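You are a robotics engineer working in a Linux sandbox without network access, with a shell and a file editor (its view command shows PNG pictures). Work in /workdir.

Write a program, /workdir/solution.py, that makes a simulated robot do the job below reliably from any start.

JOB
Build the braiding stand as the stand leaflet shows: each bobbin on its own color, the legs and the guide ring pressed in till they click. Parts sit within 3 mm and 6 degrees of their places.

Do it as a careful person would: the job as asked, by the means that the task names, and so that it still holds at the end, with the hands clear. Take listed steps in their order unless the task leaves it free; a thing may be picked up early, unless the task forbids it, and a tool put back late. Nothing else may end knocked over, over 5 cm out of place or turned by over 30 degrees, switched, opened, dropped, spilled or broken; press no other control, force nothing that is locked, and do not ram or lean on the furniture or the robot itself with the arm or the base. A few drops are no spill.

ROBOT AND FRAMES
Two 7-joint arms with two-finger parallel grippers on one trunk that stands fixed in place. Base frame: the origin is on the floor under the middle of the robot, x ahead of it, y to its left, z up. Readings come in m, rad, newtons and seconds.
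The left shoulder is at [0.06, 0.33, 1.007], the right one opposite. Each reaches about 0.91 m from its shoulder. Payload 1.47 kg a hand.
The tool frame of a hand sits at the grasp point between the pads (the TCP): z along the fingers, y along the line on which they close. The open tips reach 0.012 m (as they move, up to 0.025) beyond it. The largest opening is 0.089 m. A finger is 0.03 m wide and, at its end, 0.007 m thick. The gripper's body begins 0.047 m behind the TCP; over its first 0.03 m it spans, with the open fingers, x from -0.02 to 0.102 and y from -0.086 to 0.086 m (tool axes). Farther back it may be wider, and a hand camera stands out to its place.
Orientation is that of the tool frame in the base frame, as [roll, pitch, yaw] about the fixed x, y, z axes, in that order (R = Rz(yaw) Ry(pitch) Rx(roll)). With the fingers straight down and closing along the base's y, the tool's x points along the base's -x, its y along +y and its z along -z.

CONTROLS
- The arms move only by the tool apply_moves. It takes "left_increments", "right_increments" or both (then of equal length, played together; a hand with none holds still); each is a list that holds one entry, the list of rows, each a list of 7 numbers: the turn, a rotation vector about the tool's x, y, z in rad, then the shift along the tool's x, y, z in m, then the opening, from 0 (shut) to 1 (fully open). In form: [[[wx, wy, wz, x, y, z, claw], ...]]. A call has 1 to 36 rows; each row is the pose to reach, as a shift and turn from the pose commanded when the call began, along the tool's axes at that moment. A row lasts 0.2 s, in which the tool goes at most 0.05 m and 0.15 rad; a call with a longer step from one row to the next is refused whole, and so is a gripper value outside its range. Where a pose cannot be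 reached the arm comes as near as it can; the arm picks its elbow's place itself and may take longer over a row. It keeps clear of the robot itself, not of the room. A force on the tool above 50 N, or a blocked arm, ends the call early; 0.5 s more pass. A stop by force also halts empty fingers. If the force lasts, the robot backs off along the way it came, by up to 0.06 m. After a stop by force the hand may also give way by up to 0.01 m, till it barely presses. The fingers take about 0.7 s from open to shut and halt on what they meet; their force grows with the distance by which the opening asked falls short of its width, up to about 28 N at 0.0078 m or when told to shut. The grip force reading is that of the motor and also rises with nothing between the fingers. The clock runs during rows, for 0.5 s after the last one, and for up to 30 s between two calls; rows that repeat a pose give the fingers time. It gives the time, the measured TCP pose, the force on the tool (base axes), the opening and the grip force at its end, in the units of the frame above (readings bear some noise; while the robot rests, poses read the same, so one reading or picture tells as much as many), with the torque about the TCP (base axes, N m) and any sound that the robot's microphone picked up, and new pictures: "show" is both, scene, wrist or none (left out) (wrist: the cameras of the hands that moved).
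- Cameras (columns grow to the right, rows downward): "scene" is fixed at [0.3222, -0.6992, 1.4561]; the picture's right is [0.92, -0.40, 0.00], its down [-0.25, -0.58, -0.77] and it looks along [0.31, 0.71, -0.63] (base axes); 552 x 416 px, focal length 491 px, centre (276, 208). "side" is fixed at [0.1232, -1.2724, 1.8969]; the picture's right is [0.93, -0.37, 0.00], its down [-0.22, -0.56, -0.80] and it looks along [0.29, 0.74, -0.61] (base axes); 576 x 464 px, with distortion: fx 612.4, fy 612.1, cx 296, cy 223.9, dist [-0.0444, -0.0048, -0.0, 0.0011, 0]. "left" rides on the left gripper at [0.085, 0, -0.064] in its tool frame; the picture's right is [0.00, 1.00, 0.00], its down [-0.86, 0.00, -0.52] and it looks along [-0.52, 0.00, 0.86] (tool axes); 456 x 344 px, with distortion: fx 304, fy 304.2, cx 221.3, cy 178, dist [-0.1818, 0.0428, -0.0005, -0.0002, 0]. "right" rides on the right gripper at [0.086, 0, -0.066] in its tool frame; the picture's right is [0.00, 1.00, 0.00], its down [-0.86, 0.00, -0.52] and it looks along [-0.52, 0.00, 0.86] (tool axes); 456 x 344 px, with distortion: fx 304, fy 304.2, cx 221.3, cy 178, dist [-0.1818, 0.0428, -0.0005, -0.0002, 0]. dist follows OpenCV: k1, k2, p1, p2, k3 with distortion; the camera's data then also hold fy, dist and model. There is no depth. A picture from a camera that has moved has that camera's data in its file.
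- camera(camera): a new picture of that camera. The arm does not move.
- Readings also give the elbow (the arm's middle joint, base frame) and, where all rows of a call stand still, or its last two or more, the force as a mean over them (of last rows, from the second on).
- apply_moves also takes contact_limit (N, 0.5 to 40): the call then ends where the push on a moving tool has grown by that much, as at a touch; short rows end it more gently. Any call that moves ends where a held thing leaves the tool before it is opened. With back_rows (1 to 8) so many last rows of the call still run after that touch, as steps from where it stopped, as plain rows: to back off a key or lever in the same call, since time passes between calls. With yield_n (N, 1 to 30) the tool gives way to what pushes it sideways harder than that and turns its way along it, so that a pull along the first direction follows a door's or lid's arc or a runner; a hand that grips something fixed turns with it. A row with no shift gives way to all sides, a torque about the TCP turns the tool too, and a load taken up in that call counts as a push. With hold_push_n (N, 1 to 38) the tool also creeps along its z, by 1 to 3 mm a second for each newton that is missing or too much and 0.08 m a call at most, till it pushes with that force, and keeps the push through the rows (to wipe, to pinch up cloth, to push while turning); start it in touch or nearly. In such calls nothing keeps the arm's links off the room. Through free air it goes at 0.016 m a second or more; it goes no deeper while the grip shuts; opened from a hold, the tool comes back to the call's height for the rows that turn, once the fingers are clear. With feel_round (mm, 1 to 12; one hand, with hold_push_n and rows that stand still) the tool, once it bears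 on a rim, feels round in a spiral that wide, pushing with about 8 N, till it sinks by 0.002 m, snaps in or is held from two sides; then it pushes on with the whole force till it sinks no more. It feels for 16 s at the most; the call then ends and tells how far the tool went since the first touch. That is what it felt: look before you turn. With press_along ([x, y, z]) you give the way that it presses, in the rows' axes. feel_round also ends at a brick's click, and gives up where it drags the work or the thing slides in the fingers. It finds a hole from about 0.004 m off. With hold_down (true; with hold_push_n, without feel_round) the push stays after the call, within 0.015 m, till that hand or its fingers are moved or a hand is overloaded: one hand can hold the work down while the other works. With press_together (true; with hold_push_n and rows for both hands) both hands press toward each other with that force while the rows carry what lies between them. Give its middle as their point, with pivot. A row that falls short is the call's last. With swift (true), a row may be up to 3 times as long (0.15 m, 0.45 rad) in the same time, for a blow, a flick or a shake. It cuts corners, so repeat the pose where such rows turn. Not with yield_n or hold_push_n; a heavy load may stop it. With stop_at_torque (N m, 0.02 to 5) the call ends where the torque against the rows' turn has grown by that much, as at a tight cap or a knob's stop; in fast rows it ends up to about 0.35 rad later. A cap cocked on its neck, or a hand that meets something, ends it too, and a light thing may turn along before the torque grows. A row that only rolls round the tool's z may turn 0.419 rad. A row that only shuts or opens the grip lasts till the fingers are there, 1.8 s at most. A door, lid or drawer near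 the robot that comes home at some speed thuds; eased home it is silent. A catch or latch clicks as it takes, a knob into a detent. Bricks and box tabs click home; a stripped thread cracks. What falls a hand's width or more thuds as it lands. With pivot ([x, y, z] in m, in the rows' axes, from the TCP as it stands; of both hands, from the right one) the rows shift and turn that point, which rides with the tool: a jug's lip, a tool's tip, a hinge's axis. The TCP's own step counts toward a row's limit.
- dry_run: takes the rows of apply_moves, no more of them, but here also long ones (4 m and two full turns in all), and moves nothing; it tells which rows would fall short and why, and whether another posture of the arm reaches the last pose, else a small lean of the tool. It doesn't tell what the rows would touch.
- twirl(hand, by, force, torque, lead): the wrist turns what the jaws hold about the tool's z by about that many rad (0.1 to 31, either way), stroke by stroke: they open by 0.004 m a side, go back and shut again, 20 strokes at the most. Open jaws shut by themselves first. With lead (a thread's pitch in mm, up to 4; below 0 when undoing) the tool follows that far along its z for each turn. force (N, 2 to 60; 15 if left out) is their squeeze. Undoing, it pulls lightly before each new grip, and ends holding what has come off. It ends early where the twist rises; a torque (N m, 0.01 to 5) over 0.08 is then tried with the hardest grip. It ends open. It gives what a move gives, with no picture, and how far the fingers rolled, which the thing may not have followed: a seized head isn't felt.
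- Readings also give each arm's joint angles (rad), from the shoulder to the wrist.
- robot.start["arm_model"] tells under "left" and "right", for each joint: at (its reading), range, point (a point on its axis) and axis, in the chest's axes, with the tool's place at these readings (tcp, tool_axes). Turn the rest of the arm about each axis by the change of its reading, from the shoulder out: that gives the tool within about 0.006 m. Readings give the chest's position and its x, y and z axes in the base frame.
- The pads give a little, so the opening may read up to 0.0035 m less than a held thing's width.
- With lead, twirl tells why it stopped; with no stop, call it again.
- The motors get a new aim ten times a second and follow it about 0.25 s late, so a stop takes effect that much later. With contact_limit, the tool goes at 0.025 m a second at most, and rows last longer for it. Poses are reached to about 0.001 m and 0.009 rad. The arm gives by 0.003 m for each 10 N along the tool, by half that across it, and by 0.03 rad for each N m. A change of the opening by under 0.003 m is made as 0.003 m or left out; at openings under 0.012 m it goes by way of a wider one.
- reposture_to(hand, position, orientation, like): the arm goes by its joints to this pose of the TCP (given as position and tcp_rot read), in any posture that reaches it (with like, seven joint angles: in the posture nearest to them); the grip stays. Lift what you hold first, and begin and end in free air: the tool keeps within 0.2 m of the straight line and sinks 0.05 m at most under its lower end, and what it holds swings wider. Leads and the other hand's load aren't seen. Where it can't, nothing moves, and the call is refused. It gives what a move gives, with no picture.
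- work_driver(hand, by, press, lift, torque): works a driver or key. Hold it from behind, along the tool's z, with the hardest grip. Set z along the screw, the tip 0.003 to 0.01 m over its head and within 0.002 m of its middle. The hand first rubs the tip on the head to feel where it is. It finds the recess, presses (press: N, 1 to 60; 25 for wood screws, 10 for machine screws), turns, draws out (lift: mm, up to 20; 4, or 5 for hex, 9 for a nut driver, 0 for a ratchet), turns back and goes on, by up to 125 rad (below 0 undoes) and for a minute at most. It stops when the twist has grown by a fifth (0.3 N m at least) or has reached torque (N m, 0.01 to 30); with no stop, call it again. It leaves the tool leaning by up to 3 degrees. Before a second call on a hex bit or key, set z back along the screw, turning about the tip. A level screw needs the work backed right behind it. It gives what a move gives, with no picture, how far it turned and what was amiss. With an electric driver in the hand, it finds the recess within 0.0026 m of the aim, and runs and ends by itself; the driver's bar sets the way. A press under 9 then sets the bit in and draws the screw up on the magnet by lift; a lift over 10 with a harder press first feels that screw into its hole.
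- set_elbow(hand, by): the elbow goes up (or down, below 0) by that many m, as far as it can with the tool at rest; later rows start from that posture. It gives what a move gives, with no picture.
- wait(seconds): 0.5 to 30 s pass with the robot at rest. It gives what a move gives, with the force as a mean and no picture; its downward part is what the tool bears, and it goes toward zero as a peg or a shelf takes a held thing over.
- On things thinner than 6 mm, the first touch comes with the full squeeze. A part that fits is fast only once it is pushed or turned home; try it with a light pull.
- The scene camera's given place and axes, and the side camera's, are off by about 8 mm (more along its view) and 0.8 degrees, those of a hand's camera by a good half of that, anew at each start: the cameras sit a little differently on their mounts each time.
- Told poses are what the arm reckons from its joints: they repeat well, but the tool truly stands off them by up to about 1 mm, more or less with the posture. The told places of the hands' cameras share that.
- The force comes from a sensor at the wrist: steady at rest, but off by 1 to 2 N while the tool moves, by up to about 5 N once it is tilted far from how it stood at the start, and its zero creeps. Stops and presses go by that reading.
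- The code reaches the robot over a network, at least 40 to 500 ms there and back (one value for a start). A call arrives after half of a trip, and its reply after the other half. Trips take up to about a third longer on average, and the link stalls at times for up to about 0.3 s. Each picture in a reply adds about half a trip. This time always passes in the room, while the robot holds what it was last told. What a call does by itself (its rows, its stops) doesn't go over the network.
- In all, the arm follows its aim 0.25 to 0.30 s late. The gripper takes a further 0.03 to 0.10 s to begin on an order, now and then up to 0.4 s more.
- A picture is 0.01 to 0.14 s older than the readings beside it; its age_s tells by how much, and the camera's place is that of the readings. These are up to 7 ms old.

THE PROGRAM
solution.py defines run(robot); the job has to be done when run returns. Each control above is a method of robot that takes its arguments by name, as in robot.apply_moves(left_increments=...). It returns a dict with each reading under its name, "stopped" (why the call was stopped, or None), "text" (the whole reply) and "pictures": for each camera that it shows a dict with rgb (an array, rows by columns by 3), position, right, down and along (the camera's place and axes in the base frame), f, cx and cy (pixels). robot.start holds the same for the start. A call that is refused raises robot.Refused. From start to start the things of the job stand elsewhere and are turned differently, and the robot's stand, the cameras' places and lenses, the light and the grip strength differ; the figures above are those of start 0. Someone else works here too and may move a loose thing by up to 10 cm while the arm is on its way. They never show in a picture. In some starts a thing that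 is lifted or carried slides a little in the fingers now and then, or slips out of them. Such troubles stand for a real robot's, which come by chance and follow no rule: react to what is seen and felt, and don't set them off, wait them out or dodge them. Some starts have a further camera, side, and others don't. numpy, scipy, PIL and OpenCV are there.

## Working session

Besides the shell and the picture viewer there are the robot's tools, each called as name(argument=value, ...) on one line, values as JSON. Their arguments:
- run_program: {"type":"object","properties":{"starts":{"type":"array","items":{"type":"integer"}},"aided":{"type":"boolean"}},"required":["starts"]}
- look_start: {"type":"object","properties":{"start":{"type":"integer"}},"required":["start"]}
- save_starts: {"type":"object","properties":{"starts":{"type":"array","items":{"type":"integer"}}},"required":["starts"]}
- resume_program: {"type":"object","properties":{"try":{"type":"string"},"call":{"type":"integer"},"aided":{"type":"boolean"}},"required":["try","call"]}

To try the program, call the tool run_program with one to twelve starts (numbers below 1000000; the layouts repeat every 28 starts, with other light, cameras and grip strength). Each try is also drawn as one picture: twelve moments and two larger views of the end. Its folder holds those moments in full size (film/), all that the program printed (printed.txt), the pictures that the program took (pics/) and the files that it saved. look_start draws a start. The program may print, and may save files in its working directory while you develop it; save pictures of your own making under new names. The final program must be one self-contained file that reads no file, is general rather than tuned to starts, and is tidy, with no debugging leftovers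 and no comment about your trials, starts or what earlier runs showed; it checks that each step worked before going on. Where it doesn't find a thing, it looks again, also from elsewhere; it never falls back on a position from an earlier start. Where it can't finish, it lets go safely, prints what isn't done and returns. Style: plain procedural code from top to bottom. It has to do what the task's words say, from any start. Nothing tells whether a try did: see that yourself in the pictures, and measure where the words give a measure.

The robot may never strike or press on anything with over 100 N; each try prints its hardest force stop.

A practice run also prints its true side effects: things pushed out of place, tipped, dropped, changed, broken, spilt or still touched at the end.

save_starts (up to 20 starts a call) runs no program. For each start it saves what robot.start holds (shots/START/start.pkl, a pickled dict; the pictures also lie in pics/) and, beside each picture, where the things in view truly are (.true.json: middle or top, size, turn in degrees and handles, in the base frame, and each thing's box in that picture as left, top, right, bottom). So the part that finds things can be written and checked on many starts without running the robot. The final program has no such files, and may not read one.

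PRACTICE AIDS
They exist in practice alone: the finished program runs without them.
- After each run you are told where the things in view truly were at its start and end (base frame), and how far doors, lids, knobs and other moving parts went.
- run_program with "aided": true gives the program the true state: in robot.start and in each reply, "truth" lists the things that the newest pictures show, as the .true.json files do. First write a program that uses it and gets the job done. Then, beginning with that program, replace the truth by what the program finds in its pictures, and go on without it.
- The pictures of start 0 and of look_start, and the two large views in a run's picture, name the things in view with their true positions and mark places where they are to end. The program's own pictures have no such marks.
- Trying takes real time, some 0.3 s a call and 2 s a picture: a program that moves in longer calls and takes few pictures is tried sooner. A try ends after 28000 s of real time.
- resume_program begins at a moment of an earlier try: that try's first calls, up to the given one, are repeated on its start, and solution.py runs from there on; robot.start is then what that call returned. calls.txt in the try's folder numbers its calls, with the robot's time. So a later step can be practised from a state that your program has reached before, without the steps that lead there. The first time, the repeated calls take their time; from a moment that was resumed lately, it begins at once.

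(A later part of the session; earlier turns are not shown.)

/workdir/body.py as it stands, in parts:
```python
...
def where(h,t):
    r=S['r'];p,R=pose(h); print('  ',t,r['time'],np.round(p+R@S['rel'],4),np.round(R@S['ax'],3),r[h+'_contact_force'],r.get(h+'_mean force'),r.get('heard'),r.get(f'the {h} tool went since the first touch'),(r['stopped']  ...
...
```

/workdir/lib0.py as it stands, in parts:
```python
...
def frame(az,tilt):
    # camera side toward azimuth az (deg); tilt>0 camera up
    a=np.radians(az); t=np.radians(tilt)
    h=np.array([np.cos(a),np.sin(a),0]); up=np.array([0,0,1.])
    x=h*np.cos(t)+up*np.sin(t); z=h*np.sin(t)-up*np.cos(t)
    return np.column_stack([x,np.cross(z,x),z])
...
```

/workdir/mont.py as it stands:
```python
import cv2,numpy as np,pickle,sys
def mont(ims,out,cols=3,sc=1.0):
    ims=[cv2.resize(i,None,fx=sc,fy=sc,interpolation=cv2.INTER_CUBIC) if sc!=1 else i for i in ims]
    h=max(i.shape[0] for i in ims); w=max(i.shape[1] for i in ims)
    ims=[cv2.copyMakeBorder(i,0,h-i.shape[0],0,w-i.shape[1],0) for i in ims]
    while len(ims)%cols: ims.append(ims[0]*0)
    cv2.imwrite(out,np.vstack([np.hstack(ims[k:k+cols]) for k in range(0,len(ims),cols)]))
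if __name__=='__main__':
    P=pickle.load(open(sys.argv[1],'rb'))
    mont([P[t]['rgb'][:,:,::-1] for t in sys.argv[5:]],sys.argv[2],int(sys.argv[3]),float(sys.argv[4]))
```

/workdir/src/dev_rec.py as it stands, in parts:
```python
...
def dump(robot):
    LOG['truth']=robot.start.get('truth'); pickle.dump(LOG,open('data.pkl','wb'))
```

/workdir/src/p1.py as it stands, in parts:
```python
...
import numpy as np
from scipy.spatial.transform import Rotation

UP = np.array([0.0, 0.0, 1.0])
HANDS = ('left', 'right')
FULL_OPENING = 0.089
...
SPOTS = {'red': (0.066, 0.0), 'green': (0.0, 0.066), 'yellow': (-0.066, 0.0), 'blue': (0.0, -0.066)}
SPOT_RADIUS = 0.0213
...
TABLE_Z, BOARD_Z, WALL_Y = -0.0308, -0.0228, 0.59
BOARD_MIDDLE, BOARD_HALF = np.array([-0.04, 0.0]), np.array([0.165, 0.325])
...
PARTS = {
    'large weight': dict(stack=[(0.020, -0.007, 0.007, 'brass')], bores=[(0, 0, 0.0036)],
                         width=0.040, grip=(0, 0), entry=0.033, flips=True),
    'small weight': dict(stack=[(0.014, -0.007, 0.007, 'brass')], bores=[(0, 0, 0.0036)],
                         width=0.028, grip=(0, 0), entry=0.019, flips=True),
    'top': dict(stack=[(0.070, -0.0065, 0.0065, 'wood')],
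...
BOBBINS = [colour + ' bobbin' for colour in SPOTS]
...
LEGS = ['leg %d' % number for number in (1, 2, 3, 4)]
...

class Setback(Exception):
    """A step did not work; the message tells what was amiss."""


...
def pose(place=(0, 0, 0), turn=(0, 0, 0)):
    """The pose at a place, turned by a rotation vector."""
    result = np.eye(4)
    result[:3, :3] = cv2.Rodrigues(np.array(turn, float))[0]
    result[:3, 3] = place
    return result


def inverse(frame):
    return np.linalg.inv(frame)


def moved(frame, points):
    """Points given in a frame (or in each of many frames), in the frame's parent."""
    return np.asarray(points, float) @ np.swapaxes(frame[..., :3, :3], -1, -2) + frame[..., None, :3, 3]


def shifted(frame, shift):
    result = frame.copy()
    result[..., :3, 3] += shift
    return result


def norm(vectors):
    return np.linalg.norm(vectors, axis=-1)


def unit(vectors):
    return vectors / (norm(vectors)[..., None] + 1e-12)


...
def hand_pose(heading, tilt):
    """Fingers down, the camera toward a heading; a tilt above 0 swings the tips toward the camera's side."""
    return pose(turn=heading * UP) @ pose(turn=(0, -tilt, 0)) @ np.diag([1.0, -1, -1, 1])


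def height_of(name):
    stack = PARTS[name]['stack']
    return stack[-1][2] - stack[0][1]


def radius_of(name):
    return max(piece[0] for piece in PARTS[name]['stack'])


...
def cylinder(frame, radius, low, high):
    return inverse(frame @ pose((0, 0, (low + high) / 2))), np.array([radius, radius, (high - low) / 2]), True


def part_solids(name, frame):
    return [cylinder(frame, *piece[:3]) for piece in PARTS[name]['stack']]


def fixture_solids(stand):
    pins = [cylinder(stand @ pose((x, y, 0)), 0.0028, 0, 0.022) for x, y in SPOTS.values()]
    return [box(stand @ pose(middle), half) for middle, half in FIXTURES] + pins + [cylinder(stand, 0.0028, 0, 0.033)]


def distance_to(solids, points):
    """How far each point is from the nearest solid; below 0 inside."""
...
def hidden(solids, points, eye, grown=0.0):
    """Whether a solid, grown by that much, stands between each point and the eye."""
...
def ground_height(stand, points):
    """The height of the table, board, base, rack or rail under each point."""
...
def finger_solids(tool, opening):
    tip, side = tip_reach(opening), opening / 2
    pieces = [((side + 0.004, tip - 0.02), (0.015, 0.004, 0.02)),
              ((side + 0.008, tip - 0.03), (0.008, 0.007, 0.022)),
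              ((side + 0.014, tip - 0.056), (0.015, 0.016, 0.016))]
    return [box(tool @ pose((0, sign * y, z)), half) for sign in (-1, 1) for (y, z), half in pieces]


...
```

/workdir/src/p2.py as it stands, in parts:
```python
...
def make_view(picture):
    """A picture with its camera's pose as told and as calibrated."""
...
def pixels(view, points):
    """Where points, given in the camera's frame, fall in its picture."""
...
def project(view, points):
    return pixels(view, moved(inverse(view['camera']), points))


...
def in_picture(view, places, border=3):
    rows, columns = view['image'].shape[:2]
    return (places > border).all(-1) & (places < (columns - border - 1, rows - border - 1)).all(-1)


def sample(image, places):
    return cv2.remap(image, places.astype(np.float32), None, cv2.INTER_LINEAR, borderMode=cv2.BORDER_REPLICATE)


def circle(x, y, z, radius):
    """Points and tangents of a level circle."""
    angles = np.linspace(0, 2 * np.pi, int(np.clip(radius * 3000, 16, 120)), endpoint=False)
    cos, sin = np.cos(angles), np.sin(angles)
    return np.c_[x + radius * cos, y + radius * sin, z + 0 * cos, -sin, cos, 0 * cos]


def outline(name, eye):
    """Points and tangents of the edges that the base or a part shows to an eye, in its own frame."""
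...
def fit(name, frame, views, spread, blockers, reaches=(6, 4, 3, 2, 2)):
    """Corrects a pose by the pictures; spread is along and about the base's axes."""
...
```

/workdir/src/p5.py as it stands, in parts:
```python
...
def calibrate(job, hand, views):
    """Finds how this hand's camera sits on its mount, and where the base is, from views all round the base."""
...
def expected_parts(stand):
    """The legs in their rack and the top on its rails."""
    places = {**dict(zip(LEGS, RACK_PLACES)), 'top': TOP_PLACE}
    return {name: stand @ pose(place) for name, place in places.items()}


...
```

run_program(starts=[31,57,62,54,68,15], aided=true)

```text
start 31: the program ran to its end; ended at 56 s after 37 calls; force stops 0; side effects: none; picture: runs/013_start31/film.png
truly, at the start (base frame, m): large counterweight middle [0.576, -0.036, 0.755], turned -94.0 degrees; small counterweight middle [0.652, -0.208, 0.755], turned -174.0 degrees; wound bobbin middle [0.635, 0.304, 0.766], turned 71.0 degrees; wound bobbin middle [0.693, 0.425, 0.755], turned -7.0 degrees; wound bobbin middle [0.563, 0.381, 0.766], turned -32.0 degrees; wound bobbin middle [0.723, 0.294, 0.766], turned -40.0 degrees; round stand top middle [0.76, -0.16, 0.77], turned -90.0 degrees; stand leg middle [0.61, 0.235, 0.823], turned -90.0 degrees; stand leg middle [0.67, 0.235, 0.823], turned -90.0 degrees; stand leg middle [0.73, 0.235, 0.823], turned -90.0 degrees; stand leg middle [0.79, 0.235, 0.823], turned -90.0 degrees; guide ring middle [0.526, -0.278, 0.754], turned 8.0 degrees; stand parts board middle [0.7, 0.065, 0.753], turned -90.0 degrees; stand base middle [0.74, 0.065, 0.776], turned -90.0 degrees
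truly, at the end (base frame, m): large counterweight middle [0.576, -0.036, 0.755], turned -94.0 degrees; small counterweight middle [0.652, -0.208, 0.755], turned -174.0 degrees; wound bobbin middle [0.635, 0.304, 0.766], turned 71.0 degrees; wound bobbin middle [0.693, 0.425, 0.755], turned -7.0 degrees; wound bobbin middle [0.563, 0.381, 0.766], turned -32.0 degrees; wound bobbin middle [0.723, 0.294, 0.766], turned -40.0 degrees; round stand top middle [0.76, -0.16, 0.77], turned -90.0 degrees; stand leg middle [0.61, 0.235, 0.823], turned -90.0 degrees; stand leg middle [0.67, 0.235, 0.823], turned -90.0 degrees; stand leg middle [0.73, 0.235, 0.823], turned -90.0 degrees; stand leg middle [0.79, 0.235, 0.823], turned -90.0 degrees; guide ring middle [0.526, -0.278, 0.754], turned 8.0 degrees; stand base middle [0.74, 0.065, 0.776], turned -90.0 degrees; stand parts board middle [0.7, 0.065, 0.753], turned -90.0 degrees; stand leaflet middle [0.995, 0.044, 0.873], turned -87.0 degrees
9.8 [0.01, -0.707, 0.042, 2.351, 0.017, 1.295, 0.045] [-0.04, -0.693, -0.094, 2.339, -0.038, 1.297, -0.115]
max elbow y 0.335

start 57: the program ran to its end; ended at 52 s after 37 calls; force stops 0; side effects: none; picture: runs/013_start57/film.png
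truly, at the start (base frame, m): large counterweight middle [0.729, -0.125, 0.755], turned -94.0 degrees; small counterweight middle [0.472, -0.249, 0.755], turned -152.0 degrees; wound bobbin middle [0.461, 0.227, 0.766], turned 135.0 degrees; wound bobbin middle [0.419, 0.172, 0.762], turned 19.0 degrees; wound bobbin middle [0.715, 0.367, 0.755], turned -177.0 degrees; wound bobbin middle [0.756, 0.275, 0.766], turned 157.0 degrees; round stand top middle [0.66, -0.21, 0.77], turned -90.0 degrees; stand leg middle [0.51, 0.185, 0.823], turned -90.0 degrees; stand leg middle [0.57, 0.185, 0.823], turned -90.0 degrees; stand leg middle [0.63, 0.185, 0.823], turned -90.0 degrees; stand leg middle [0.69, 0.185, 0.823], turned -90.0 degrees; guide ring middle [0.561, -0.368, 0.75], turned 127.0 degrees; stand parts board middle [0.6, 0.015, 0.753], turned -90.0 degrees; stand base middle [0.64, 0.015, 0.776], turned -90.0 degrees
truly, at the end (base frame, m): large counterweight middle [0.729, -0.125, 0.755], turned -94.0 degrees; small counterweight middle [0.472, -0.249, 0.755], turned -152.0 degrees; wound bobbin middle [0.461, 0.227, 0.766], turned 135.0 degrees; wound bobbin middle [0.419, 0.172, 0.762], turned 19.0 degrees; wound bobbin middle [0.715, 0.367, 0.755], turned -177.0 degrees; wound bobbin middle [0.756, 0.275, 0.766], turned 157.0 degrees; round stand top middle [0.66, -0.21, 0.77], turned -90.0 degrees; stand leg middle [0.51, 0.185, 0.823], turned -90.0 degrees; stand leg middle [0.57, 0.185, 0.823], turned -90.0 degrees; stand leg middle [0.63, 0.185, 0.823], turned -90.0 degrees; stand leg middle [0.69, 0.185, 0.823], turned -90.0 degrees; guide ring middle [0.561, -0.368, 0.75], turned 127.0 degrees; stand base middle [0.64, 0.015, 0.776],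 turned -90.0 degrees; stand parts board middle [0.6, 0.015, 0.753], turned -90.0 degrees; stand leaflet middle [0.926, 0.075, 0.873], turned -93.0 degrees
8.4 [0.033, -0.705, 0.026, 2.347, 0.005, 1.297, 0.056] [-0.028, -0.702, -0.098, 2.342, -0.051, 1.295, -0.103]
max elbow y 0.3342

start 62: the program ran to its end; ended at 56 s after 36 calls; force stops 0; side effects: none; picture: runs/013_start62/film.png
truly, at the start (base frame, m): large counterweight middle [0.393, 0.116, 0.755], turned 3.0 degrees; small counterweight middle [0.38, -0.208, 0.753], turned 130.0 degrees; wound bobbin middle [0.589, 0.306, 0.766], turned -70.0 degrees; wound bobbin middle [0.402, 0.319, 0.766], turned 146.0 degrees; wound bobbin middle [0.703, 0.304, 0.766], turned -20.0 degrees; wound bobbin middle [0.748, 0.378, 0.755], turned -90.0 degrees; round stand top middle [0.61, -0.16, 0.77], turned -90.0 degrees; stand leg middle [0.46, 0.235, 0.823], turned -90.0 degrees; stand leg middle [0.52, 0.235, 0.823], turned -90.0 degrees; stand leg middle [0.58, 0.235, 0.823], turned -90.0 degrees; stand leg middle [0.64, 0.235, 0.823], turned -90.0 degrees; guide ring middle [0.473, -0.236, 0.758], turned 169.0 degrees; stand parts board middle [0.55, 0.065, 0.753], turned -90.0 degrees; stand base middle [0.59, 0.065, 0.776], turned -90.0 degrees
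truly, at the end (base frame, m): large counterweight middle [0.393, 0.116, 0.755], turned 3.0 degrees; small counterweight middle [0.38, -0.208, 0.753], turned 130.0 degrees; wound bobbin middle [0.589, 0.306, 0.766], turned -70.0 degrees; wound bobbin middle [0.402, 0.319, 0.766], turned 146.0 degrees; wound bobbin middle [0.703, 0.304, 0.766], turned -20.0 degrees; wound bobbin middle [0.748, 0.378, 0.755], turned -90.0 degrees; round stand top middle [0.61, -0.16, 0.77], turned -90.0 degrees; stand leg middle [0.46, 0.235, 0.823], turned -90.0 degrees; stand leg middle [0.52, 0.235, 0.823], turned -90.0 degrees; stand leg middle [0.58, 0.235, 0.823], turned -90.0 degrees; stand leg middle [0.64, 0.235, 0.823], turned -90.0 degrees; guide ring middle [0.473, -0.236, 0.758], turned 169.0 degrees; stand base middle [0.59, 0.065, 0.776], turned -90.0 degrees; stand parts board middle [0.55, 0.065, 0.753], turned -90.0 degrees; stand leaflet middle [0.89, 0.109, 0.873], turned -84.0 degrees
9.1 [0.017, -0.71, 0.037, 2.353, 0.016, 1.295, 0.051] [-0.047, -0.696, -0.091, 2.34, -0.033, 1.295, -0.122]
max elbow y 0.3331

start 54: the program ran to its end; ended at 63 s after 36 calls; force stops 0; side effects: none; picture: runs/013_start54/film.png
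truly, at the start (base frame, m): large counterweight middle [0.579, -0.146, 0.755], turned -57.0 degrees; small counterweight middle [0.516, -0.325, 0.747], turned -171.0 degrees; wound bobbin middle [0.45, 0.373, 0.755], turned -5.0 degrees; wound bobbin middle [0.56, 0.337, 0.766], turned 171.0 degrees; wound bobbin middle [0.451, 0.196, 0.766], turned 64.0 degrees; wound bobbin middle [0.748, 0.18, 0.766], turned -103.0 degrees; round stand top middle [0.66, -0.21, 0.77], turned -90.0 degrees; stand leg middle [0.51, 0.185, 0.823], turned -90.0 degrees; stand leg middle [0.57, 0.185, 0.823], turned -90.0 degrees; stand leg middle [0.63, 0.185, 0.823], turned -90.0 degrees; stand leg middle [0.69, 0.185, 0.823], turned -90.0 degrees; guide ring middle [0.423, -0.245, 0.755], turned 141.0 degrees; stand parts board middle [0.6, 0.015, 0.753], turned -90.0 degrees; stand base middle [0.64, 0.015, 0.776], turned -90.0 degrees
truly, at the end (base frame, m): large counterweight middle [0.579, -0.146, 0.755], turned -57.0 degrees; small counterweight middle [0.516, -0.325, 0.747], turned -171.0 degrees; wound bobbin middle [0.45, 0.373, 0.755], turned -5.0 degrees; wound bobbin middle [0.56, 0.337, 0.766], turned 171.0 degrees; wound bobbin middle [0.451, 0.196, 0.766], turned 64.0 degrees; wound bobbin middle [0.748, 0.18, 0.766], turned -103.0 degrees; round stand top middle [0.66, -0.21, 0.77], turned -90.0 degrees; stand leg middle [0.51, 0.185, 0.823], turned -90.0 degrees; stand leg middle [0.57, 0.185, 0.823], turned -90.0 degrees; stand leg middle [0.63, 0.185, 0.823], turned -90.0 degrees; stand leg middle [0.69, 0.185, 0.823], turned -90.0 degrees; guide ring middle [0.423, -0.245, 0.755], turned 141.0 degrees; stand base middle [0.64, 0.015, 0.776], turned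 -90.0 degrees; stand parts board middle [0.6, 0.015, 0.753], turned -90.0 degrees; stand leaflet middle [0.911, 0.046, 0.873], turned -82.0 degrees
9.8 [0.014, -0.707, 0.038, 2.349, 0.017, 1.297, 0.044] [-0.035, -0.695, -0.099, 2.339, -0.042, 1.297, -0.115]
max elbow y 0.33

start 68: the program ran to its end; ended at 54 s after 39 calls; force stops 0; side effects: none; picture: runs/013_start68/film.png
truly, at the start (base frame, m): large counterweight middle [0.475, -0.258, 0.752], turned -101.0 degrees; small counterweight middle [0.63, -0.393, 0.755], turned 112.0 degrees; wound bobbin middle [0.758, 0.187, 0.766], turned -96.0 degrees; wound bobbin middle [0.56, 0.036, 0.766], turned 74.0 degrees; wound bobbin middle [0.639, 0.042, 0.766], turned -83.0 degrees; wound bobbin middle [0.68, 0.193, 0.766], turned 7.0 degrees; round stand top middle [0.71, -0.31, 0.77], turned -90.0 degrees; stand leg middle [0.56, 0.085, 0.823], turned -90.0 degrees; stand leg middle [0.62, 0.085, 0.823], turned -90.0 degrees; stand leg middle [0.68, 0.085, 0.823], turned -90.0 degrees; stand leg middle [0.74, 0.085, 0.823], turned -90.0 degrees; guide ring middle [0.493, -0.438, 0.75], turned 93.0 degrees; stand parts board middle [0.65, -0.085, 0.753], turned -90.0 degrees; stand base middle [0.69, -0.085, 0.776], turned -90.0 degrees
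truly, at the end (base frame, m): large counterweight middle [0.475, -0.258, 0.752], turned -101.0 degrees; small counterweight middle [0.63, -0.393, 0.755], turned 112.0 degrees; wound bobbin middle [0.758, 0.187, 0.766], turned -96.0 degrees; wound bobbin middle [0.56, 0.036, 0.766], turned 74.0 degrees; wound bobbin middle [0.639, 0.042, 0.766], turned -83.0 degrees; wound bobbin middle [0.68, 0.193, 0.766], turned 7.0 degrees; round stand top middle [0.71, -0.31, 0.77], turned -90.0 degrees; stand leg middle [0.56, 0.085, 0.823], turned -90.0 degrees; stand leg middle [0.62, 0.085, 0.823], turned -90.0 degrees; stand leg middle [0.68, 0.085, 0.823], turned -90.0 degrees; stand leg middle [0.74, 0.085, 0.823], turned -90.0 degrees; guide ring middle [0.493, -0.438, 0.75], turned 93.0 degrees; stand base middle [0.69, -0.085, 0.776], turned -90.0 degrees; stand parts board middle [0.65, -0.085, 0.753], turned -90.0 degrees; stand leaflet middle [0.98, -0.091, 0.873], turned -81.0 degrees
8.9 [0.01, -0.703, 0.045, 2.344, 0.014, 1.306, 0.044] [-0.037, -0.7, -0.093, 2.34, -0.045, 1.295, -0.11]
max elbow y 0.329

start 15: the program ran to its end; ended at 50 s after 36 calls; force stops 0; side effects: none; picture: runs/013_start15/film.png
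truly, at the start (base frame, m): large counterweight middle [0.489, -0.057, 0.755], turned 179.0 degrees; small counterweight middle [0.478, -0.14, 0.752], turned 18.0 degrees; wound bobbin middle [0.8, 0.207, 0.766], turned -171.0 degrees; wound bobbin middle [0.566, 0.339, 0.766], turned 93.0 degrees; wound bobbin middle [0.708, 0.381, 0.766], turned 95.0 degrees; wound bobbin middle [0.467, 0.31, 0.761], turned 168.0 degrees; round stand top middle [0.71, -0.16, 0.77], turned -90.0 degrees; stand leg middle [0.56, 0.235, 0.823], turned -90.0 degrees; stand leg middle [0.62, 0.235, 0.823], turned -90.0 degrees; stand leg middle [0.68, 0.235, 0.823], turned -90.0 degrees; stand leg middle [0.74, 0.235, 0.823], turned -90.0 degrees; guide ring middle [0.559, -0.14, 0.758], turned 19.0 degrees; stand parts board middle [0.65, 0.065, 0.753], turned -90.0 degrees; stand base middle [0.69, 0.065, 0.776], turned -90.0 degrees
truly, at the end (base frame, m): large counterweight middle [0.489, -0.057, 0.755], turned 179.0 degrees; small counterweight middle [0.478, -0.14, 0.752], turned 18.0 degrees; wound bobbin middle [0.8, 0.207, 0.766], turned -171.0 degrees; wound bobbin middle [0.566, 0.339, 0.766], turned 93.0 degrees; wound bobbin middle [0.708, 0.381, 0.766], turned 95.0 degrees; wound bobbin middle [0.467, 0.31, 0.761], turned 168.0 degrees; round stand top middle [0.71, -0.16, 0.77], turned -90.0 degrees; stand leg middle [0.56, 0.235, 0.823], turned -90.0 degrees; stand leg middle [0.62, 0.235, 0.823], turned -90.0 degrees; stand leg middle [0.68, 0.235, 0.823], turned -90.0 degrees; stand leg middle [0.74, 0.235, 0.823], turned -90.0 degrees; guide ring middle [0.559, -0.14, 0.758], turned 19.0 degrees; stand base middle [0.69, 0.065, 0.776], turned -90.0 degrees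; stand parts board middle [0.65, 0.065, 0.753], turned -90.0 degrees; stand leaflet middle [0.976, 0.114, 0.873], turned -95.0 degrees
8.6 [0.017, -0.714, 0.037, 2.354, 0.017, 1.293, 0.049] [-0.04, -0.695, -0.094, 2.337, -0.038, 1.297, -0.113]
max elbow y 0.3331
```

```bash
cd /workdir; cat > dev.py <<'EOF'
import os,glob,pickle,time,sys
SRC=''.join(open(f'/workdir/src/p{k}.py').read() for k in range(1,9) if os.path.exists(f'/workdir/src/p{k}.py'))
exec(SRC)
from mont import mont
np.set_printoptions(precision=3,suppress=True,linewidth=170)
SH={'left':np.array([.06,.33,1.007]),'right':np.array([.06,-.33,1.007])}
def load(path,cal=True):
    D=pickle.load(open(path,'rb')); V=[]
    for v in D['views']:
        w=make_view(v['pic']); w.update({k:v[k] for k in v if k!='pic'}); w.update(fingers=finger_solids(v['tool'],v['opening'])); w['camera']=w['told']@v['mount']; V.append(w)
    job=dict(mount={},shoulder=SH,parts={},done=[],held=None,white={})
    if cal:
        for h in HANDS:
            vs=[v for v in V if v['hand']==h][:6]
            job['stand']=calibrate(job,h,vs)
        for v in V: v['camera']=v['told']@job['mount'][v['hand']]
    T={}
    for tr in [D['truth']]+[v['truth'] for v in V[:12]]:
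        for t in tr or []: T[(t['name'],tuple(t['centre']))]=t
    return job,V,list(T.values())
def surveys():
    out=[]
    for p in sorted(glob.glob('/workdir/runs/01[013]_*/data.pkl')):
        if len(pickle.load(open(p,'rb'))['views'])==12: out.append(p)
    return out
KIND={'large counterweight':'large weight','small counterweight':'small weight','wound bobbin':'red bobbin','round stand top':'top','stand leg':'leg 1','guide ring':'ring'}
def draw(view,name,frame,col=(255,0,255),sc=3,im=None):
    im=cv2.resize(view['image'].clip(0,255).astype(np.uint8)[:,:,::-1],None,fx=sc,fy=sc,interpolation=cv2.INTER_CUBIC) if im is None else im
    ic=inverse(view['camera'])@frame; e=outline(name,inverse(ic)[:3,3])
    for p in pixels(view,moved(ic,e[:,:3])):
        x,y=((p+.5)*sc-.5).round().astype(int)
        if 0<=x<im.shape[1]-1 and 0<=y<im.shape[0]-1: im[y:y+2,x:x+2]=col
    return im
def crop(im,view,frame,half,sc=3):
    c=((project(view,[frame[:3,3]])[0]+.5)*sc).clip(-2000,4000); return cv2.getRectSubPix(im,(2*half,2*half),(float(c[0]),float(c[1])))
EOF
cat > src/p3.py <<'EOF'
# ---------------------------------------------------------------- finding parts

def board_colour(views, stand):
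    """The colour in which a camera sees the lit board."""
    grid = np.mgrid[-1:1:24j, -1:1:48j].reshape(2, -1).T * BOARD_HALF * 0.95 + BOARD_MIDDLE
    points = moved(stand, np.c_[grid, np.full(len(grid), BOARD_Z)])
    points = points[ground_height(stand, points) < points[:, 2] + 0.002]
    colours = np.vstack([sample(view['image'], project(view, points)[None])[0][visible(view, points, [])]
                         for view in views])
    low, high = np.percentile(colours[:, 2], (55, 90))
    return np.median(colours[(colours[:, 2] >= low) & (colours[:, 2] <= high)], 0)


def visible(view, points, blockers):
    eye = view['camera'][:3, 3]
    return (in_picture(view, project(view, points)) & ~hidden(view['fingers'], points, eye, 0.002)
            & ~hidden(blockers, points, eye))


def colour_features(colours, white):
    """Redness, blueness and brightness on a log scale, against the board's colour."""
    red, green, blue = np.moveaxis(np.log(colours / white + 0.06), -1, 0)
    return np.stack([red - green, blue - green, np.maximum(np.maximum(red, green), blue)], -1)


def silhouette(name, frame, eye):
    """Points of a screen through a part's middle, and which piece the eye sees there: -1 is just beside the part."""
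    solids, stack = part_solids(name, frame), PARTS[name]['stack']
    size, pitch = np.hypot(radius_of(name), height_of(name) / 2) + 0.005, max(radius_of(name) / 9, 0.0025)
    way = unit(frame[:3, 3] - eye)
    across = unit(np.cross(way, (0.8, 0.6, 0)))
    grid = np.mgrid[-size:size:pitch, -size:size:pitch].reshape(2, -1).T
    points = frame[:3, 3] + grid @ np.array([across, np.cross(way, across)])
    behind = 2 * points - eye
    pieces = np.where(hidden(solids, behind, eye, 0.0045) & ~hidden(solids, behind, eye, 0.001), -1, -2)
    for k in range(len(stack))[::1 if way @ frame[:3, 2] < 0 else -1]:
        pieces[hidden([solids[k]], behind, eye)] = k
    for _, _, radius in PARTS[name]['bores'][:1]:
        mouths = [hidden([cylinder(frame, radius, z - 1e-4, z + 1e-4)], behind, eye)
                  for z in (stack[0][1], stack[-1][2])]
        pieces[mouths[int(way @ frame[:3, 2] < 0)]] = -2
        pieces[mouths[0] & mouths[1] & (radius > 0.01)] = -1
    return points[pieces > -2], pieces[pieces > -2]


EOF
cat > t4.py <<'EOF'
from dev import *
import matplotlib; matplotlib.use('Agg'); import matplotlib.pyplot as plt
EOF
python t4.py; cat > t4.py <<'EOF'
from dev import *
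S={k:[] for k in 'wood brass black red green blue yellow board table walnut'.split()}
def add(k,f): 
    if len(f): S[k].append(f[np.random.permutation(len(f))[:60]])
for path in surveys()+[f'runs/009_start{k}/data.pkl' for k in ()]:
    job,V,T=load(path); st=job['stand']
    W={h:board_colour([v for v in V if v['hand']==h],st) for h in HANDS}
    print(path,W['left'],W['right'])
    parts=[(KIND[t['name']],pose(t['centre']),t) for t in T if t['name'] in KIND]
    allsol=[s for n,f,t in parts for s in part_solids(n,f)]
    for n,f,t in parts:
        if t['tilt']: continue
        others=[s for n2,f2,t2 in parts if t2 is not t for s in part_solids(n2,f2)]
        thread=[]
        for v in V:
            P,k=silhouette(n,f,v['camera'][:3,3]); ok=visible(v,P,others)
            if not ok.any(): continue
            F=colour_features(sample(v['image'],project(v,P)[None])[0],W[v['hand']])
            for j,pc in enumerate(PARTS[n]['stack']):
                if pc[3]=='red': thread.append(F[ok&(k==j)])
                elif 'leg' not in n or np.random.rand()<.3: add(pc[3],F[ok&(k==j)])
        if thread:
            F=np.vstack(thread); m=np.median(F,0)
            c='blue' if m[1]>0.1 else 'green' if m[0]<0.1 else 'red' if m[0]>0.7 else 'yellow'
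            for x in thread: add(c,x)
    g=np.mgrid[-.24:.15:.008,-.5:.5:.008].reshape(2,-1).T; P=moved(st,np.c_[g,0*g[:,0]]); P[:,2]=ground_height(st,P); z=P[:,2]-st[2,3]
    spot=np.min([norm(g-np.array(s)) for s in SPOTS.values()],0)<.025
    for v in V:
        ok=visible(v,P+[0,0,.001],fixture_solids(st))&~hidden(allsol,P,v['camera'][:3,3],.006)
        F=colour_features(sample(v['image'],project(v,P)[None])[0],W[v['hand']])
        add('table',F[ok&(z<-.03)]); add('board',F[ok&(abs(z+.0228)<.001)]); add('walnut',F[ok&(z>-.006)&(z<.001)&~spot&(g[:,1]>-.1)])
S={k:np.vstack(v) for k,v in S.items()}; pickle.dump(S,open('colours.pkl','wb'))
cols=dict(wood=(100,180,230),brass=(0,120,150),black=(0,0,0),red=(0,0,255),green=(0,160,0),blue=(255,0,0),yellow=(0,230,230),board=(255,220,120),table=(150,150,150),walnut=(120,60,160))
ims=[np.full((700,600,3),255,np.uint8) for _ in range(3)]
pts=[(f,k) for k,F in S.items() for f in F[np.random.permutation(len(F))[:1500]]]
for i in np.random.permutation(len(pts)):
    f,k=pts[i]
    cv2.circle(ims[0],(int(200+f[0]*220),int(250-f[1]*200)),1,cols[k],-1); cv2.circle(ims[1],(int(200+f[0]*220),int(150-f[2]*200)),1,cols[k],-1); cv2.circle(ims[2],(int(400+f[1]*180),int(150-f[2]*200)),1,cols[k],-1)
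mont(ims,'v/m.png',3)
for k,F in S.items(): print(k,len(F),np.median(F,0),F.std(0))
EOF
python t4.py
```

```text
/workdir/runs/010_start28/data.pkl [120.812 134.026 141.31 ] [122.846 138.214 146.025]
/workdir/runs/010_start29/data.pkl [131.048 148.036 159.268] [123.815 139.079 147.047]
/workdir/runs/010_start30/data.pkl [141.733 151.838 162.067] [157.054 168.563 172.645]
/workdir/runs/010_start33/data.pkl [147.902 164.622 175.414] [136.412 144.151 151.557]
/workdir/runs/010_start34/data.pkl [196.268 206.399 204.368] [171.536 175.03  168.538]
/workdir/runs/010_start35/data.pkl [145.657 151.138 159.966] [139.13  150.754 157.129]
/workdir/runs/010_start36/data.pkl [124.217 133.066 135.01 ] [126.605 138.339 139.663]
/workdir/runs/010_start37/data.pkl [126.797 133.558 139.784] [140.455 147.788 149.095]
/workdir/runs/010_start38/data.pkl [151.015 165.604 173.514] [154.731 173.759 186.661]
/workdir/runs/010_start39/data.pkl [176.444 185.62  187.007] [157.53  169.453 169.476]
/workdir/runs/011_start32/data.pkl [157.195 168.802 172.227] [172.746 176.983 175.72 ]
/workdir/runs/011_start42/data.pkl [115.611 127.841 137.436] [124.11  150.388 168.419]
/workdir/runs/011_start44/data.pkl [182.507 197.926 201.829] [164.679 185.551 192.971]
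/workdir/runs/011_start49/data.pkl [173.841 192.096 197.953] [157.407 169.472 171.1  ]
/workdir/runs/011_start50/data.pkl [148.025 164.859 170.298] [131.258 140.776 139.421]
/workdir/runs/013_start15/data.pkl [158.525 173.633 179.402] [190.251 208.    211.156]
/workdir/runs/013_start31/data.pkl [165.128 175.731 178.054] [167.448 184.682 190.686]
/workdir/runs/013_start54/data.pkl [119.216 138.381 138.87 ] [135.869 148.075 153.136]
/workdir/runs/013_start57/data.pkl [153.576 169.961 174.792] [146.828 159.67  154.668]
/workdir/runs/013_start62/data.pkl [154.362 167.894 177.28 ] [114.642 123.513 126.096]
/workdir/runs/013_start68/data.pkl [123.017 132.892 138.202] [117.742 133.936 139.317]
wood 44516 [ 0.322 -0.388  0.01 ] [0.106 0.135 0.38 ]
brass 10400 [ 0.264 -0.858  0.107] [0.117 0.392 0.385]
black 4043 [ 0.06  -0.013 -0.807] [0.057 0.054 0.481]
red 2446 [ 1.163 -0.573 -0.174] [0.288 0.153 0.337]
green 2126 [-0.25  -0.658 -0.732] [0.257 0.161 0.318]
blue 3412 [-0.079  0.476 -0.789] [0.217 0.274 0.371]
yellow 2838 [ 0.42  -1.194 -0.273] [0.073 0.351 0.305]
board 15120 [ 0.006 -0.003  0.012] [0.042 0.05  0.208]
table 15120 [ 0.089 -0.025 -0.023] [0.032 0.039 0.153]
walnut 15120 [ 0.384 -0.266 -0.298] [0.082 0.084 0.236]Traceback (most recent call last):
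  File "/workdir/t4.py", line 2, in <module>
    import matplotlib; matplotlib.use('Agg'); import matplotlib.pyplot as plt
    ^^^^^^^^^^^^^^^^^
ModuleNotFoundError: No module named 'matplotlib'
```

View /workdir/v/m.png

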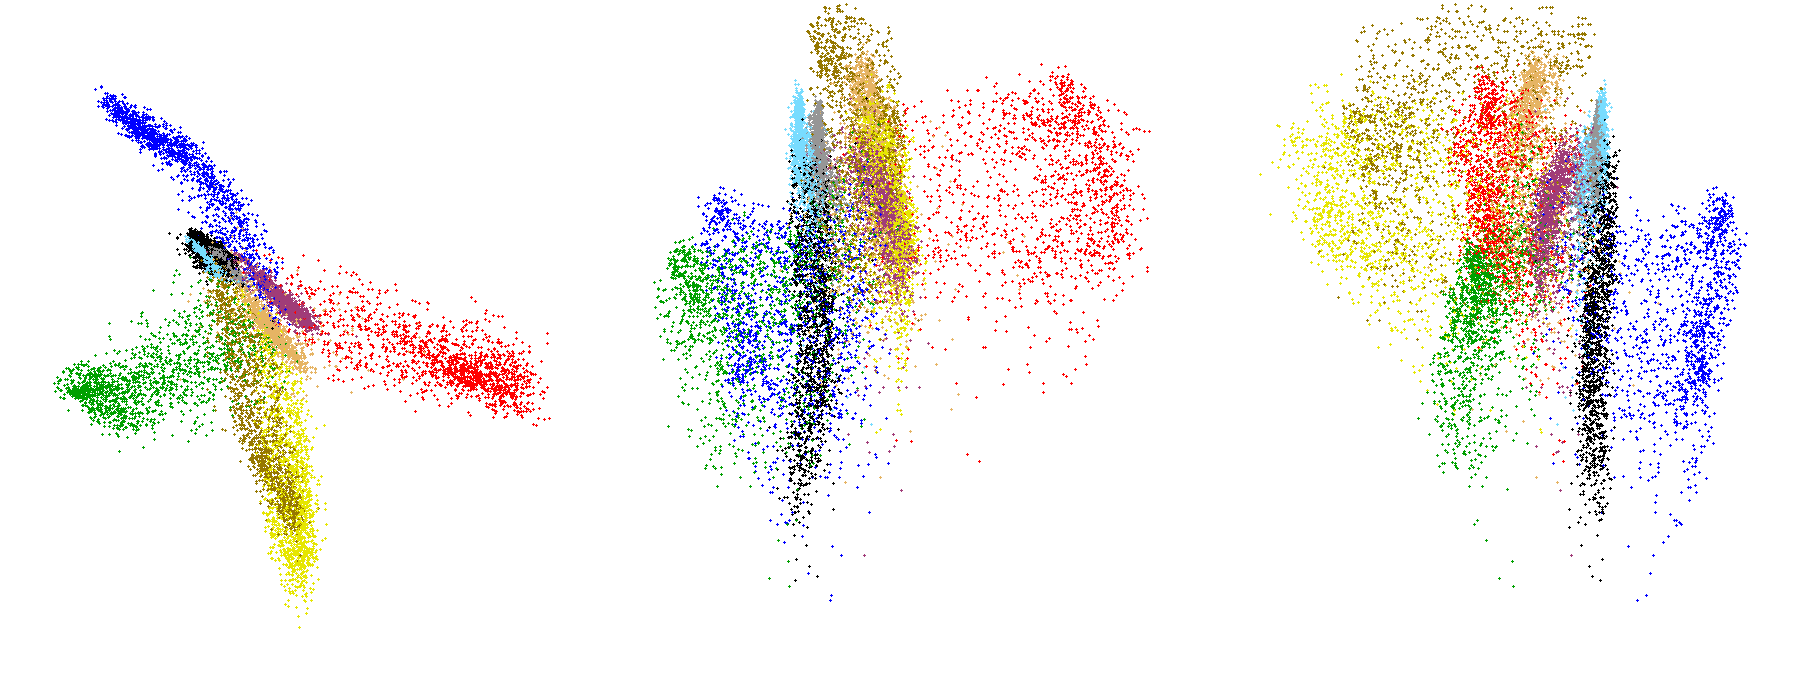

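```bash
cd /workdir; cat > src/p3.py <<'EOF'
# ---------------------------------------------------------------- finding parts

def visible(view, points, blockers):
    eye = view['camera'][:3, 3]
    return (in_picture(view, project(view, points)) & ~hidden(view['fingers'], points, eye, 0.003)
            & ~hidden(blockers, points, eye))


def board_colour(views, stand):
    """The colour in which a camera sees the lit board."""
    grid = np.mgrid[-1:1:24j, -1:1:48j].reshape(2, -1).T * BOARD_HALF * 0.95 + BOARD_MIDDLE
    points = moved(stand, np.c_[grid, np.full(len(grid), BOARD_Z)])
    points = points[ground_height(stand, points) < points[:, 2] + 0.002]
    colours = np.vstack([sample(view['image'], project(view, points)[None])[0][visible(view, points, [])]
                         for view in views])
    low, high = np.percentile(colours[:, 2], (55, 90))
    return np.median(colours[(colours[:, 2] >= low) & (colours[:, 2] <= high)], 0)


def likeness(view, material):
    """For each pixel, from 0 to 1, how much it looks like a material. Colours are taken against the board's."""
    if material not in view:
        red, green, blue = np.moveaxis(np.log(view['image'] / view['board'] + 0.06), -1, 0)
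        chroma, hue = np.hypot(red - green, blue - green), np.degrees(np.arctan2(blue - green, red - green))
        if material == 'black':
            fits = expit((0.2 - chroma) / 0.03) * expit((-0.5 - green) / 0.12)
        else:
            low, high, least = HUES[material]
            fits = expit((hue - low) / 2) * expit((high - hue) / 2) * expit((chroma / least - 1) * 8)
        view[material] = fits.astype(np.float32)
    return view[material]


def silhouette(name, frame, eye):
    """Points of a screen through a part's middle, and which piece the eye sees there: -1 is just beside the part."""
    solids, stack = part_solids(name, frame), PARTS[name]['stack']
    size, pitch = np.hypot(radius_of(name), height_of(name) / 2) + 0.005, max(radius_of(name) / 9, 0.0025)
    way = unit(frame[:3, 3] - eye)
    across = unit(np.cross(way, (0.8, 0.6, 0)))
    grid = np.mgrid[-size:size:pitch, -size:size:pitch].reshape(2, -1).T
    points = frame[:3, 3] + grid @ np.array([across, np.cross(way, across)])
    points = points[hidden(solids, 2 * points - eye, eye, 0.002 + pitch)]
    behind, pieces = 2 * points - eye, np.full(len(points), -1)
    upper_end_shows = bool(way @ frame[:3, 2] < 0)
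    for k in range(len(stack))[::1 if upper_end_shows else -1]:
        pieces[hidden([solids[k]], behind, eye)] = k
    for _, _, radius in PARTS[name]['bores'][:1]:
        mouth = stack[-1][2] if upper_end_shows else stack[0][1]
        keep = ~hidden([cylinder(frame, radius, mouth - 1e-4, mouth + 1e-4)], behind, eye)
        points, pieces = points[keep], pieces[keep]
    return points, pieces


def resemblance(name, frame, shifts, views, blockers):
    """For each shift of a part's pose: how well the colours fill its shape and stop at its outline, up to 1."""
    materials = [piece[3] for piece in PARTS[name]['stack']]
    sums, counts = np.zeros((2, len(shifts))), np.zeros((2, 1))
    for view in views:
        points, pieces = silhouette(name, frame, view['camera'][:3, 3])
        seen = visible(view, points + radius_of(name) * unit(view['camera'][:3, 3] - points), blockers)
        if not seen.any():
            continue
        places, pieces = project(view, points[seen] + shifts[:, None]), pieces[seen]
        fits = {material: sample(likeness(view, material), places) for material in set(materials)}
        sums[0] += sum(fits[material][:, pieces == k].sum(1) for k, material in enumerate(materials))
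        sums[1] += np.max(list(fits.values()), 0)[:, pieces < 0].sum(1)
        counts += [[(pieces >= 0).sum()], [(pieces < 0).sum()]]
    inside, beside = sums / np.maximum(counts, 40)
    return inside - 0.8 * beside


def resting_heights(name, frame, places, stand):
    """The height of a part's middle where, turned like that, it rests on what lies under each place."""
    skin = np.vstack([circle(0, 0, z, radius * share)[::2, :3] for radius, low, high, _ in PARTS[name]['stack']
                      for z in np.linspace(low, high, 2 + int((high - low) / 0.015)) for share in (1, 0.6)])
    skin = skin @ frame[:3, :3].T
    return (ground_height(stand, places[:, None] + skin) - skin[:, 2]).max(1)


def attitudes(name, uneven):
    """The ways in which a part may be turned at rest: on an end, on its side, or leaning over an edge."""
    part, long = PARTS[name], height_of(name) > 2 * radius_of(name)
    tilts = [np.pi / 2] * long + ([0.27, 0.55] + [1.1] * long) * uneven
    if name in LEGS:
        tilts = [np.pi / 2] + [np.pi / 2 - 0.15, np.pi / 2 + 0.15] * uneven
    turns = np.linspace(0, 2 * np.pi, 36 if name in LEGS else 12, endpoint=False)
    frames = [np.eye(4)] + [pose(turn=turn * UP) @ pose(turn=(0, tilt, 0)) for tilt in tilts for turn in turns]
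    return frames if part['flips'] or name in LEGS else frames + [frame @ FLIP for frame in frames]


def colour_peaks(name, views, stand, blockers):
    """The places on the table where the views agree on a patch of a part's main colour."""
    stack, pitch = PARTS[name]['stack'], 0.005
    grid = np.moveaxis(np.mgrid[-0.27:0.28:pitch, -0.56:0.56:pitch, 0:1], 0, -1)
    points = moved(stand, grid.reshape(-1, 3))
    points[:, 2] = ground_height(stand, points) + min(radius_of(name), height_of(name) / 2)
    coloured = blockers + [cylinder(stand @ pose((x, y, 0)), SPOT_RADIUS, -0.001, 0) for x, y in SPOTS.values()]
    votes, counts = np.zeros(len(points)), np.zeros(len(points))
    for view in views:
        eye, seen = view['camera'][:3, 3], visible(view, points, [])
        fits = sample(likeness(view, stack[len(stack) // 2][3]), project(view, points)[None])[0] * seen
        lit = np.flatnonzero(fits > 0.05)
        seen[lit] = ~hidden(coloured, 2 * points[lit] - eye, eye, 0.002)
        votes, counts = votes + fits * seen, counts + seen
    votes = (votes / (counts + 0.7)).reshape(grid.shape[:2])
    size = np.sqrt(radius_of(name) * max(radius_of(name), height_of(name) / 2)) / pitch
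    votes = gaussian_filter(votes, 0.6 * size) - gaussian_filter(votes, 2 * size)
    peaks = np.flatnonzero((votes == maximum_filter(votes, int(2 * size) + 1)) & (votes > 0.25 * votes.max() + 0.005))
    return points[peaks[np.argsort(-votes.ravel()[peaks])][:5]]


def judge(name, frame, views, blockers, spread):
    """Fits a pose to the pictures' edges. Gives its merit, up to 1, and the fitted pose."""
    turns = np.arange(18) * np.pi / 36 if name == 'top' else [0]
    fits = [fit(name, frame @ pose(turn=turn * UP), views, spread, blockers) for turn in turns]
    frame, shares = max(fits, key=lambda result: sum(result[1]))
    edges = np.mean(sorted(shares)[len(shares) // 2:])
    return (edges + resemblance(name, frame, np.zeros((1, 3)), views, blockers)[0]) / 2, frame


def views_of(place, views, blockers):
    """The views that show a place, nearest first."""
    showing = [view for view in views if visible(view, place + [[0, 0, 0.012]], blockers)[0]]
    return sorted(showing, key=lambda view: norm(view['camera'][:3, 3] - place))


def search_near(name, place, views, stand, blockers):
    """The best pose for a part that rests near a place, and its merit."""
    views = views_of(place, views, blockers)
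    if not views:
        return 0.0, None
    window = max(0.015, 0.35 * height_of(name))
    places = place + np.mgrid[-window:window + 1e-4:0.003, -window:window + 1e-4:0.003, 0:1].reshape(3, -1).T
    uneven = bool(np.ptp(ground_height(stand, place + circle(0, 0, 0, window + radius_of(name))[:, :3])) > 0.003)
    guesses = []
    for frame in attitudes(name, uneven):
        places[:, 2] = resting_heights(name, frame, places, stand)
        middle = places[len(places) // 2]
        scores = resemblance(name, shifted(frame, middle), places - middle, views[:4], blockers)
        guesses.append((scores.max(), shifted(frame, places[scores.argmax()])))
    guesses = guesses[:1] + sorted(guesses[1:], key=lambda guess: -guess[0])[:5]
    spread = (0.003, 0.003, 0.0015) + (0.15 if uneven else 0.03,) * 2 + (0.15,)
    return max((judge(name, frame, views, blockers, spread) for _, frame in guesses), key=lambda result: result[0])


def find_parts(names, views, stand, known):
    """Searches the whole table for these parts; the best matches claim their places first."""
    blockers = [solid for name, frame in known.items() for solid in part_solids(name, frame)]
    matches = [(*search_near(name, place, views, stand, blockers), name)
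               for name in names for place in colour_peaks(name, views, stand, blockers)]
    found = {}
    for merit, frame, name in sorted(matches, key=lambda match: -match[0]):
        if merit > LEAST_MERIT and name not in found and distance_to(blockers, frame[:3, 3]) > 0.005:
            found[name] = frame
            blockers = blockers + part_solids(name, frame)
    return found


EOF
python - <<'EOF'
s=open('/workdir/src/p1.py').read()
s=s.replace("from scipy.spatial.transform import Rotation\n","from scipy.ndimage import gaussian_filter, maximum_filter\nfrom scipy.spatial.transform import Rotation\nfrom scipy.special import expit\n")
s=s.replace("HANDS = (","FLIP = np.diag([1.0, -1.0, -1.0, 1.0])\nHANDS = (")
s=s.replace("@ np.diag([1.0, -1, -1, 1])","@ FLIP")
s=s.replace("\n\nclass Setback","""
# The materials' hues (from, to, in degrees) and their least chroma.
HUES = {'red': (-36, -5, 0.62), 'wood': (-62, -42, 0.3), 'brass': (-90, -59, 0.27), 'yellow': (-85, -59, 0.55),
        'green': (-160, -85, 0.25), 'blue': (55, 140, 0.2)}
LEAST_MERIT = 0.45


class Setback""")
open('/workdir/src/p1.py','w').write(s)
EOF
cat > t5.py <<'EOF'
from dev import *
import dev
def prep(path):
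    job,V,T=load(path,False)
    S={h:calibrate(job,h,[v for v in V if v['hand']==h][:6]) for h in HANDS}; st=S['right']
    W={h:board_colour([v for v in V if v['hand']==h][:6],S[h]) for h in HANDS}
    for v in V: v['camera']=st@inverse(S[v['hand']])@v['told']@job['mount'][v['hand']]; v['board']=W[v['hand']]
    return job,V[:12],T,st
if __name__=='__main__':
  rows=[]
  for path in surveys()[int(sys.argv[1]):int(sys.argv[2])]:
    job,V,T,st=prep(path); known=expected_parts(st); t0=time.time()
    bl=[s for n,f in known.items() for s in part_solids(n,f)]
    print(path)
    ims=[]
    for n in ['large weight','small weight','ring']+BOBBINS:
        res=sorted([search_near(n,p,V,st,bl) for p in colour_peaks(n,V,st,bl)],key=lambda r:-r[0])
        m,f=res[0]; t=min(T,key=lambda t:norm(f[:3,3]-t['centre']))
        tilt=np.degrees(np.arccos(f[2,2]))
        print('  %-13s %.2f'%(n,m),t['name'][:9],((f[:3,3]-t['centre'])*1000).round(1),'tilt %.0f/%d'%(tilt,t['tilt']),'others',np.array([r[0] for r in res[1:]]).round(2))
        v=views_of(f[:3,3],V,bl)[0]; ims.append(crop(draw(v,n,f),v,f,100))
    print('  time %.1f'%(time.time()-t0)); rows+=ims
  mont(rows,'v/m.png',7)
EOF
python t5.py 0 5
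```

```text
/workdir/runs/010_start28/data.pkl
  large weight  0.78 large cou [ 0.7 -1.2 -2.7] tilt 3/0 others [0.58]
  small weight  0.81 small cou [ 1.   0.4 -2.4] tilt 8/0 others [0.4]
  ring          0.60 guide rin [ 0.5 -2.3 -5.8] tilt 6/0 others [0.27 0.17]
  red bobbin    0.67 wound bob [ 1.6 -0.9 -1.9] tilt 2/0 others [0.2  0.15 0.13 0.1 ]
  green bobbin  0.68 wound bob [ 1.3 -1.6 -3.4] tilt 2/0 others []
  yellow bobbin 0.38 small cou [5.2 8.7 4.1] tilt 60/0 others [0.34]
  blue bobbin   0.61 wound bob [ 7.5 -2.9 -0.1] tilt 23/0 others [0.2]
  time 23.8
/workdir/runs/010_start29/data.pkl
  large weight  0.83 large cou [ 0.7  0.4 -1.7] tilt 3/0 others [0.4  0.34]
  small weight  0.87 small cou [-0.1  0.4 -0.9] tilt 0/0 others [0.55 0.39]
  ring          0.53 guide rin [ 7.   6.  -5.2] tilt 4/0 others [0.31 0.28 0.26 0.18]
  red bobbin    0.59 wound bob [-2.   1.1 -4.7] tilt 17/19 others []
  green bobbin  0.72 wound bob [ 0.2  0.8 -1.1] tilt 1/0 others []
  yellow bobbin 0.79 wound bob [-0.6  1.3 -0.8] tilt 94/90 others [0.39 0.38]
  blue bobbin   0.67 wound bob [0.2 0.7 0.8] tilt 2/0 others [0.21]
  time 11.1
/workdir/runs/010_start30/data.pkl
  large weight  0.89 large cou [-0.8 -0.4 -2.3] tilt 2/0 others [0.4  0.28]
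  small weight  0.67 small cou [-0.2  0.4 -1.2] tilt 2/0 others [0.55 0.46]
  ring          0.67 guide rin [ 0.6 -0.5  5. ] tilt 15/0 others [0.32 0.25 0.24 0.2 ]
  red bobbin    0.79 wound bob [-0.9  0.6 -3.1] tilt 0/0 others [0.26 0.22 0.18 0.14]
  green bobbin  0.79 wound bob [-0.5  1.1 -3. ] tilt 88/90 others []
  yellow bobbin 0.70 wound bob [-0.1  0.1 -2.1] tilt 1/0 others [0.39 0.28]
  blue bobbin   0.74 wound bob [ 0.2  0.6 -2.3] tilt 2/0 others [0.2]
  time 19.3
/workdir/runs/010_start33/data.pkl
  large weight  0.88 large cou [-0.8  1.2 -2.3] tilt 3/0 others [0.42 0.4 ]
  small weight  0.75 small cou [2.5 0.4 5.4] tilt 21/24 others [0.51 0.41]
  ring          0.57 guide rin [-0.8  1.  -1.8] tilt 7/0 others [0.3  0.3  0.28 0.23]
  red bobbin    0.69 wound bob [-1.2  1.3 -1.6] tilt 1/0 others []
  green bobbin  0.75 wound bob [-1.5  1.6 -1.7] tilt 1/0 others []
  yellow bobbin 0.75 wound bob [-1.5  1.4 -2. ] tilt 1/0 others [0.43 0.38]
  blue bobbin   0.68 wound bob [-0.9  2.6 -1.7] tilt 4/0 others [0.23]
  time 13.4
/workdir/runs/010_start34/data.pkl
  large weight  0.82 large cou [ 0.   0.1 -0.2] tilt 1/0 others [0.41 0.4 ]
  small weight  0.80 small cou [-0.2  0.1  0.1] tilt 41/35 others [0.55 0.39 0.27 0.2 ]
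  ring          0.57 guide rin [-1.  -1.2 -0.3] tilt 16/0 others [0.31 0.24 0.2  0.19]
  red bobbin    0.70 wound bob [ 1.5  0.5 -0.4] tilt 1/0 others [0.24]
  green bobbin  0.74 wound bob [ 1.1 -0.8 -0.6] tilt 90/90 others []
  yellow bobbin 0.78 wound bob [ 1.  -0.5 -1.2] tilt 1/0 others [0.38 0.32 0.25]
  blue bobbin   0.69 wound bob [ 0.7 -0.8 -1. ] tilt 0/0 others [0.21]
  time 14.0
```

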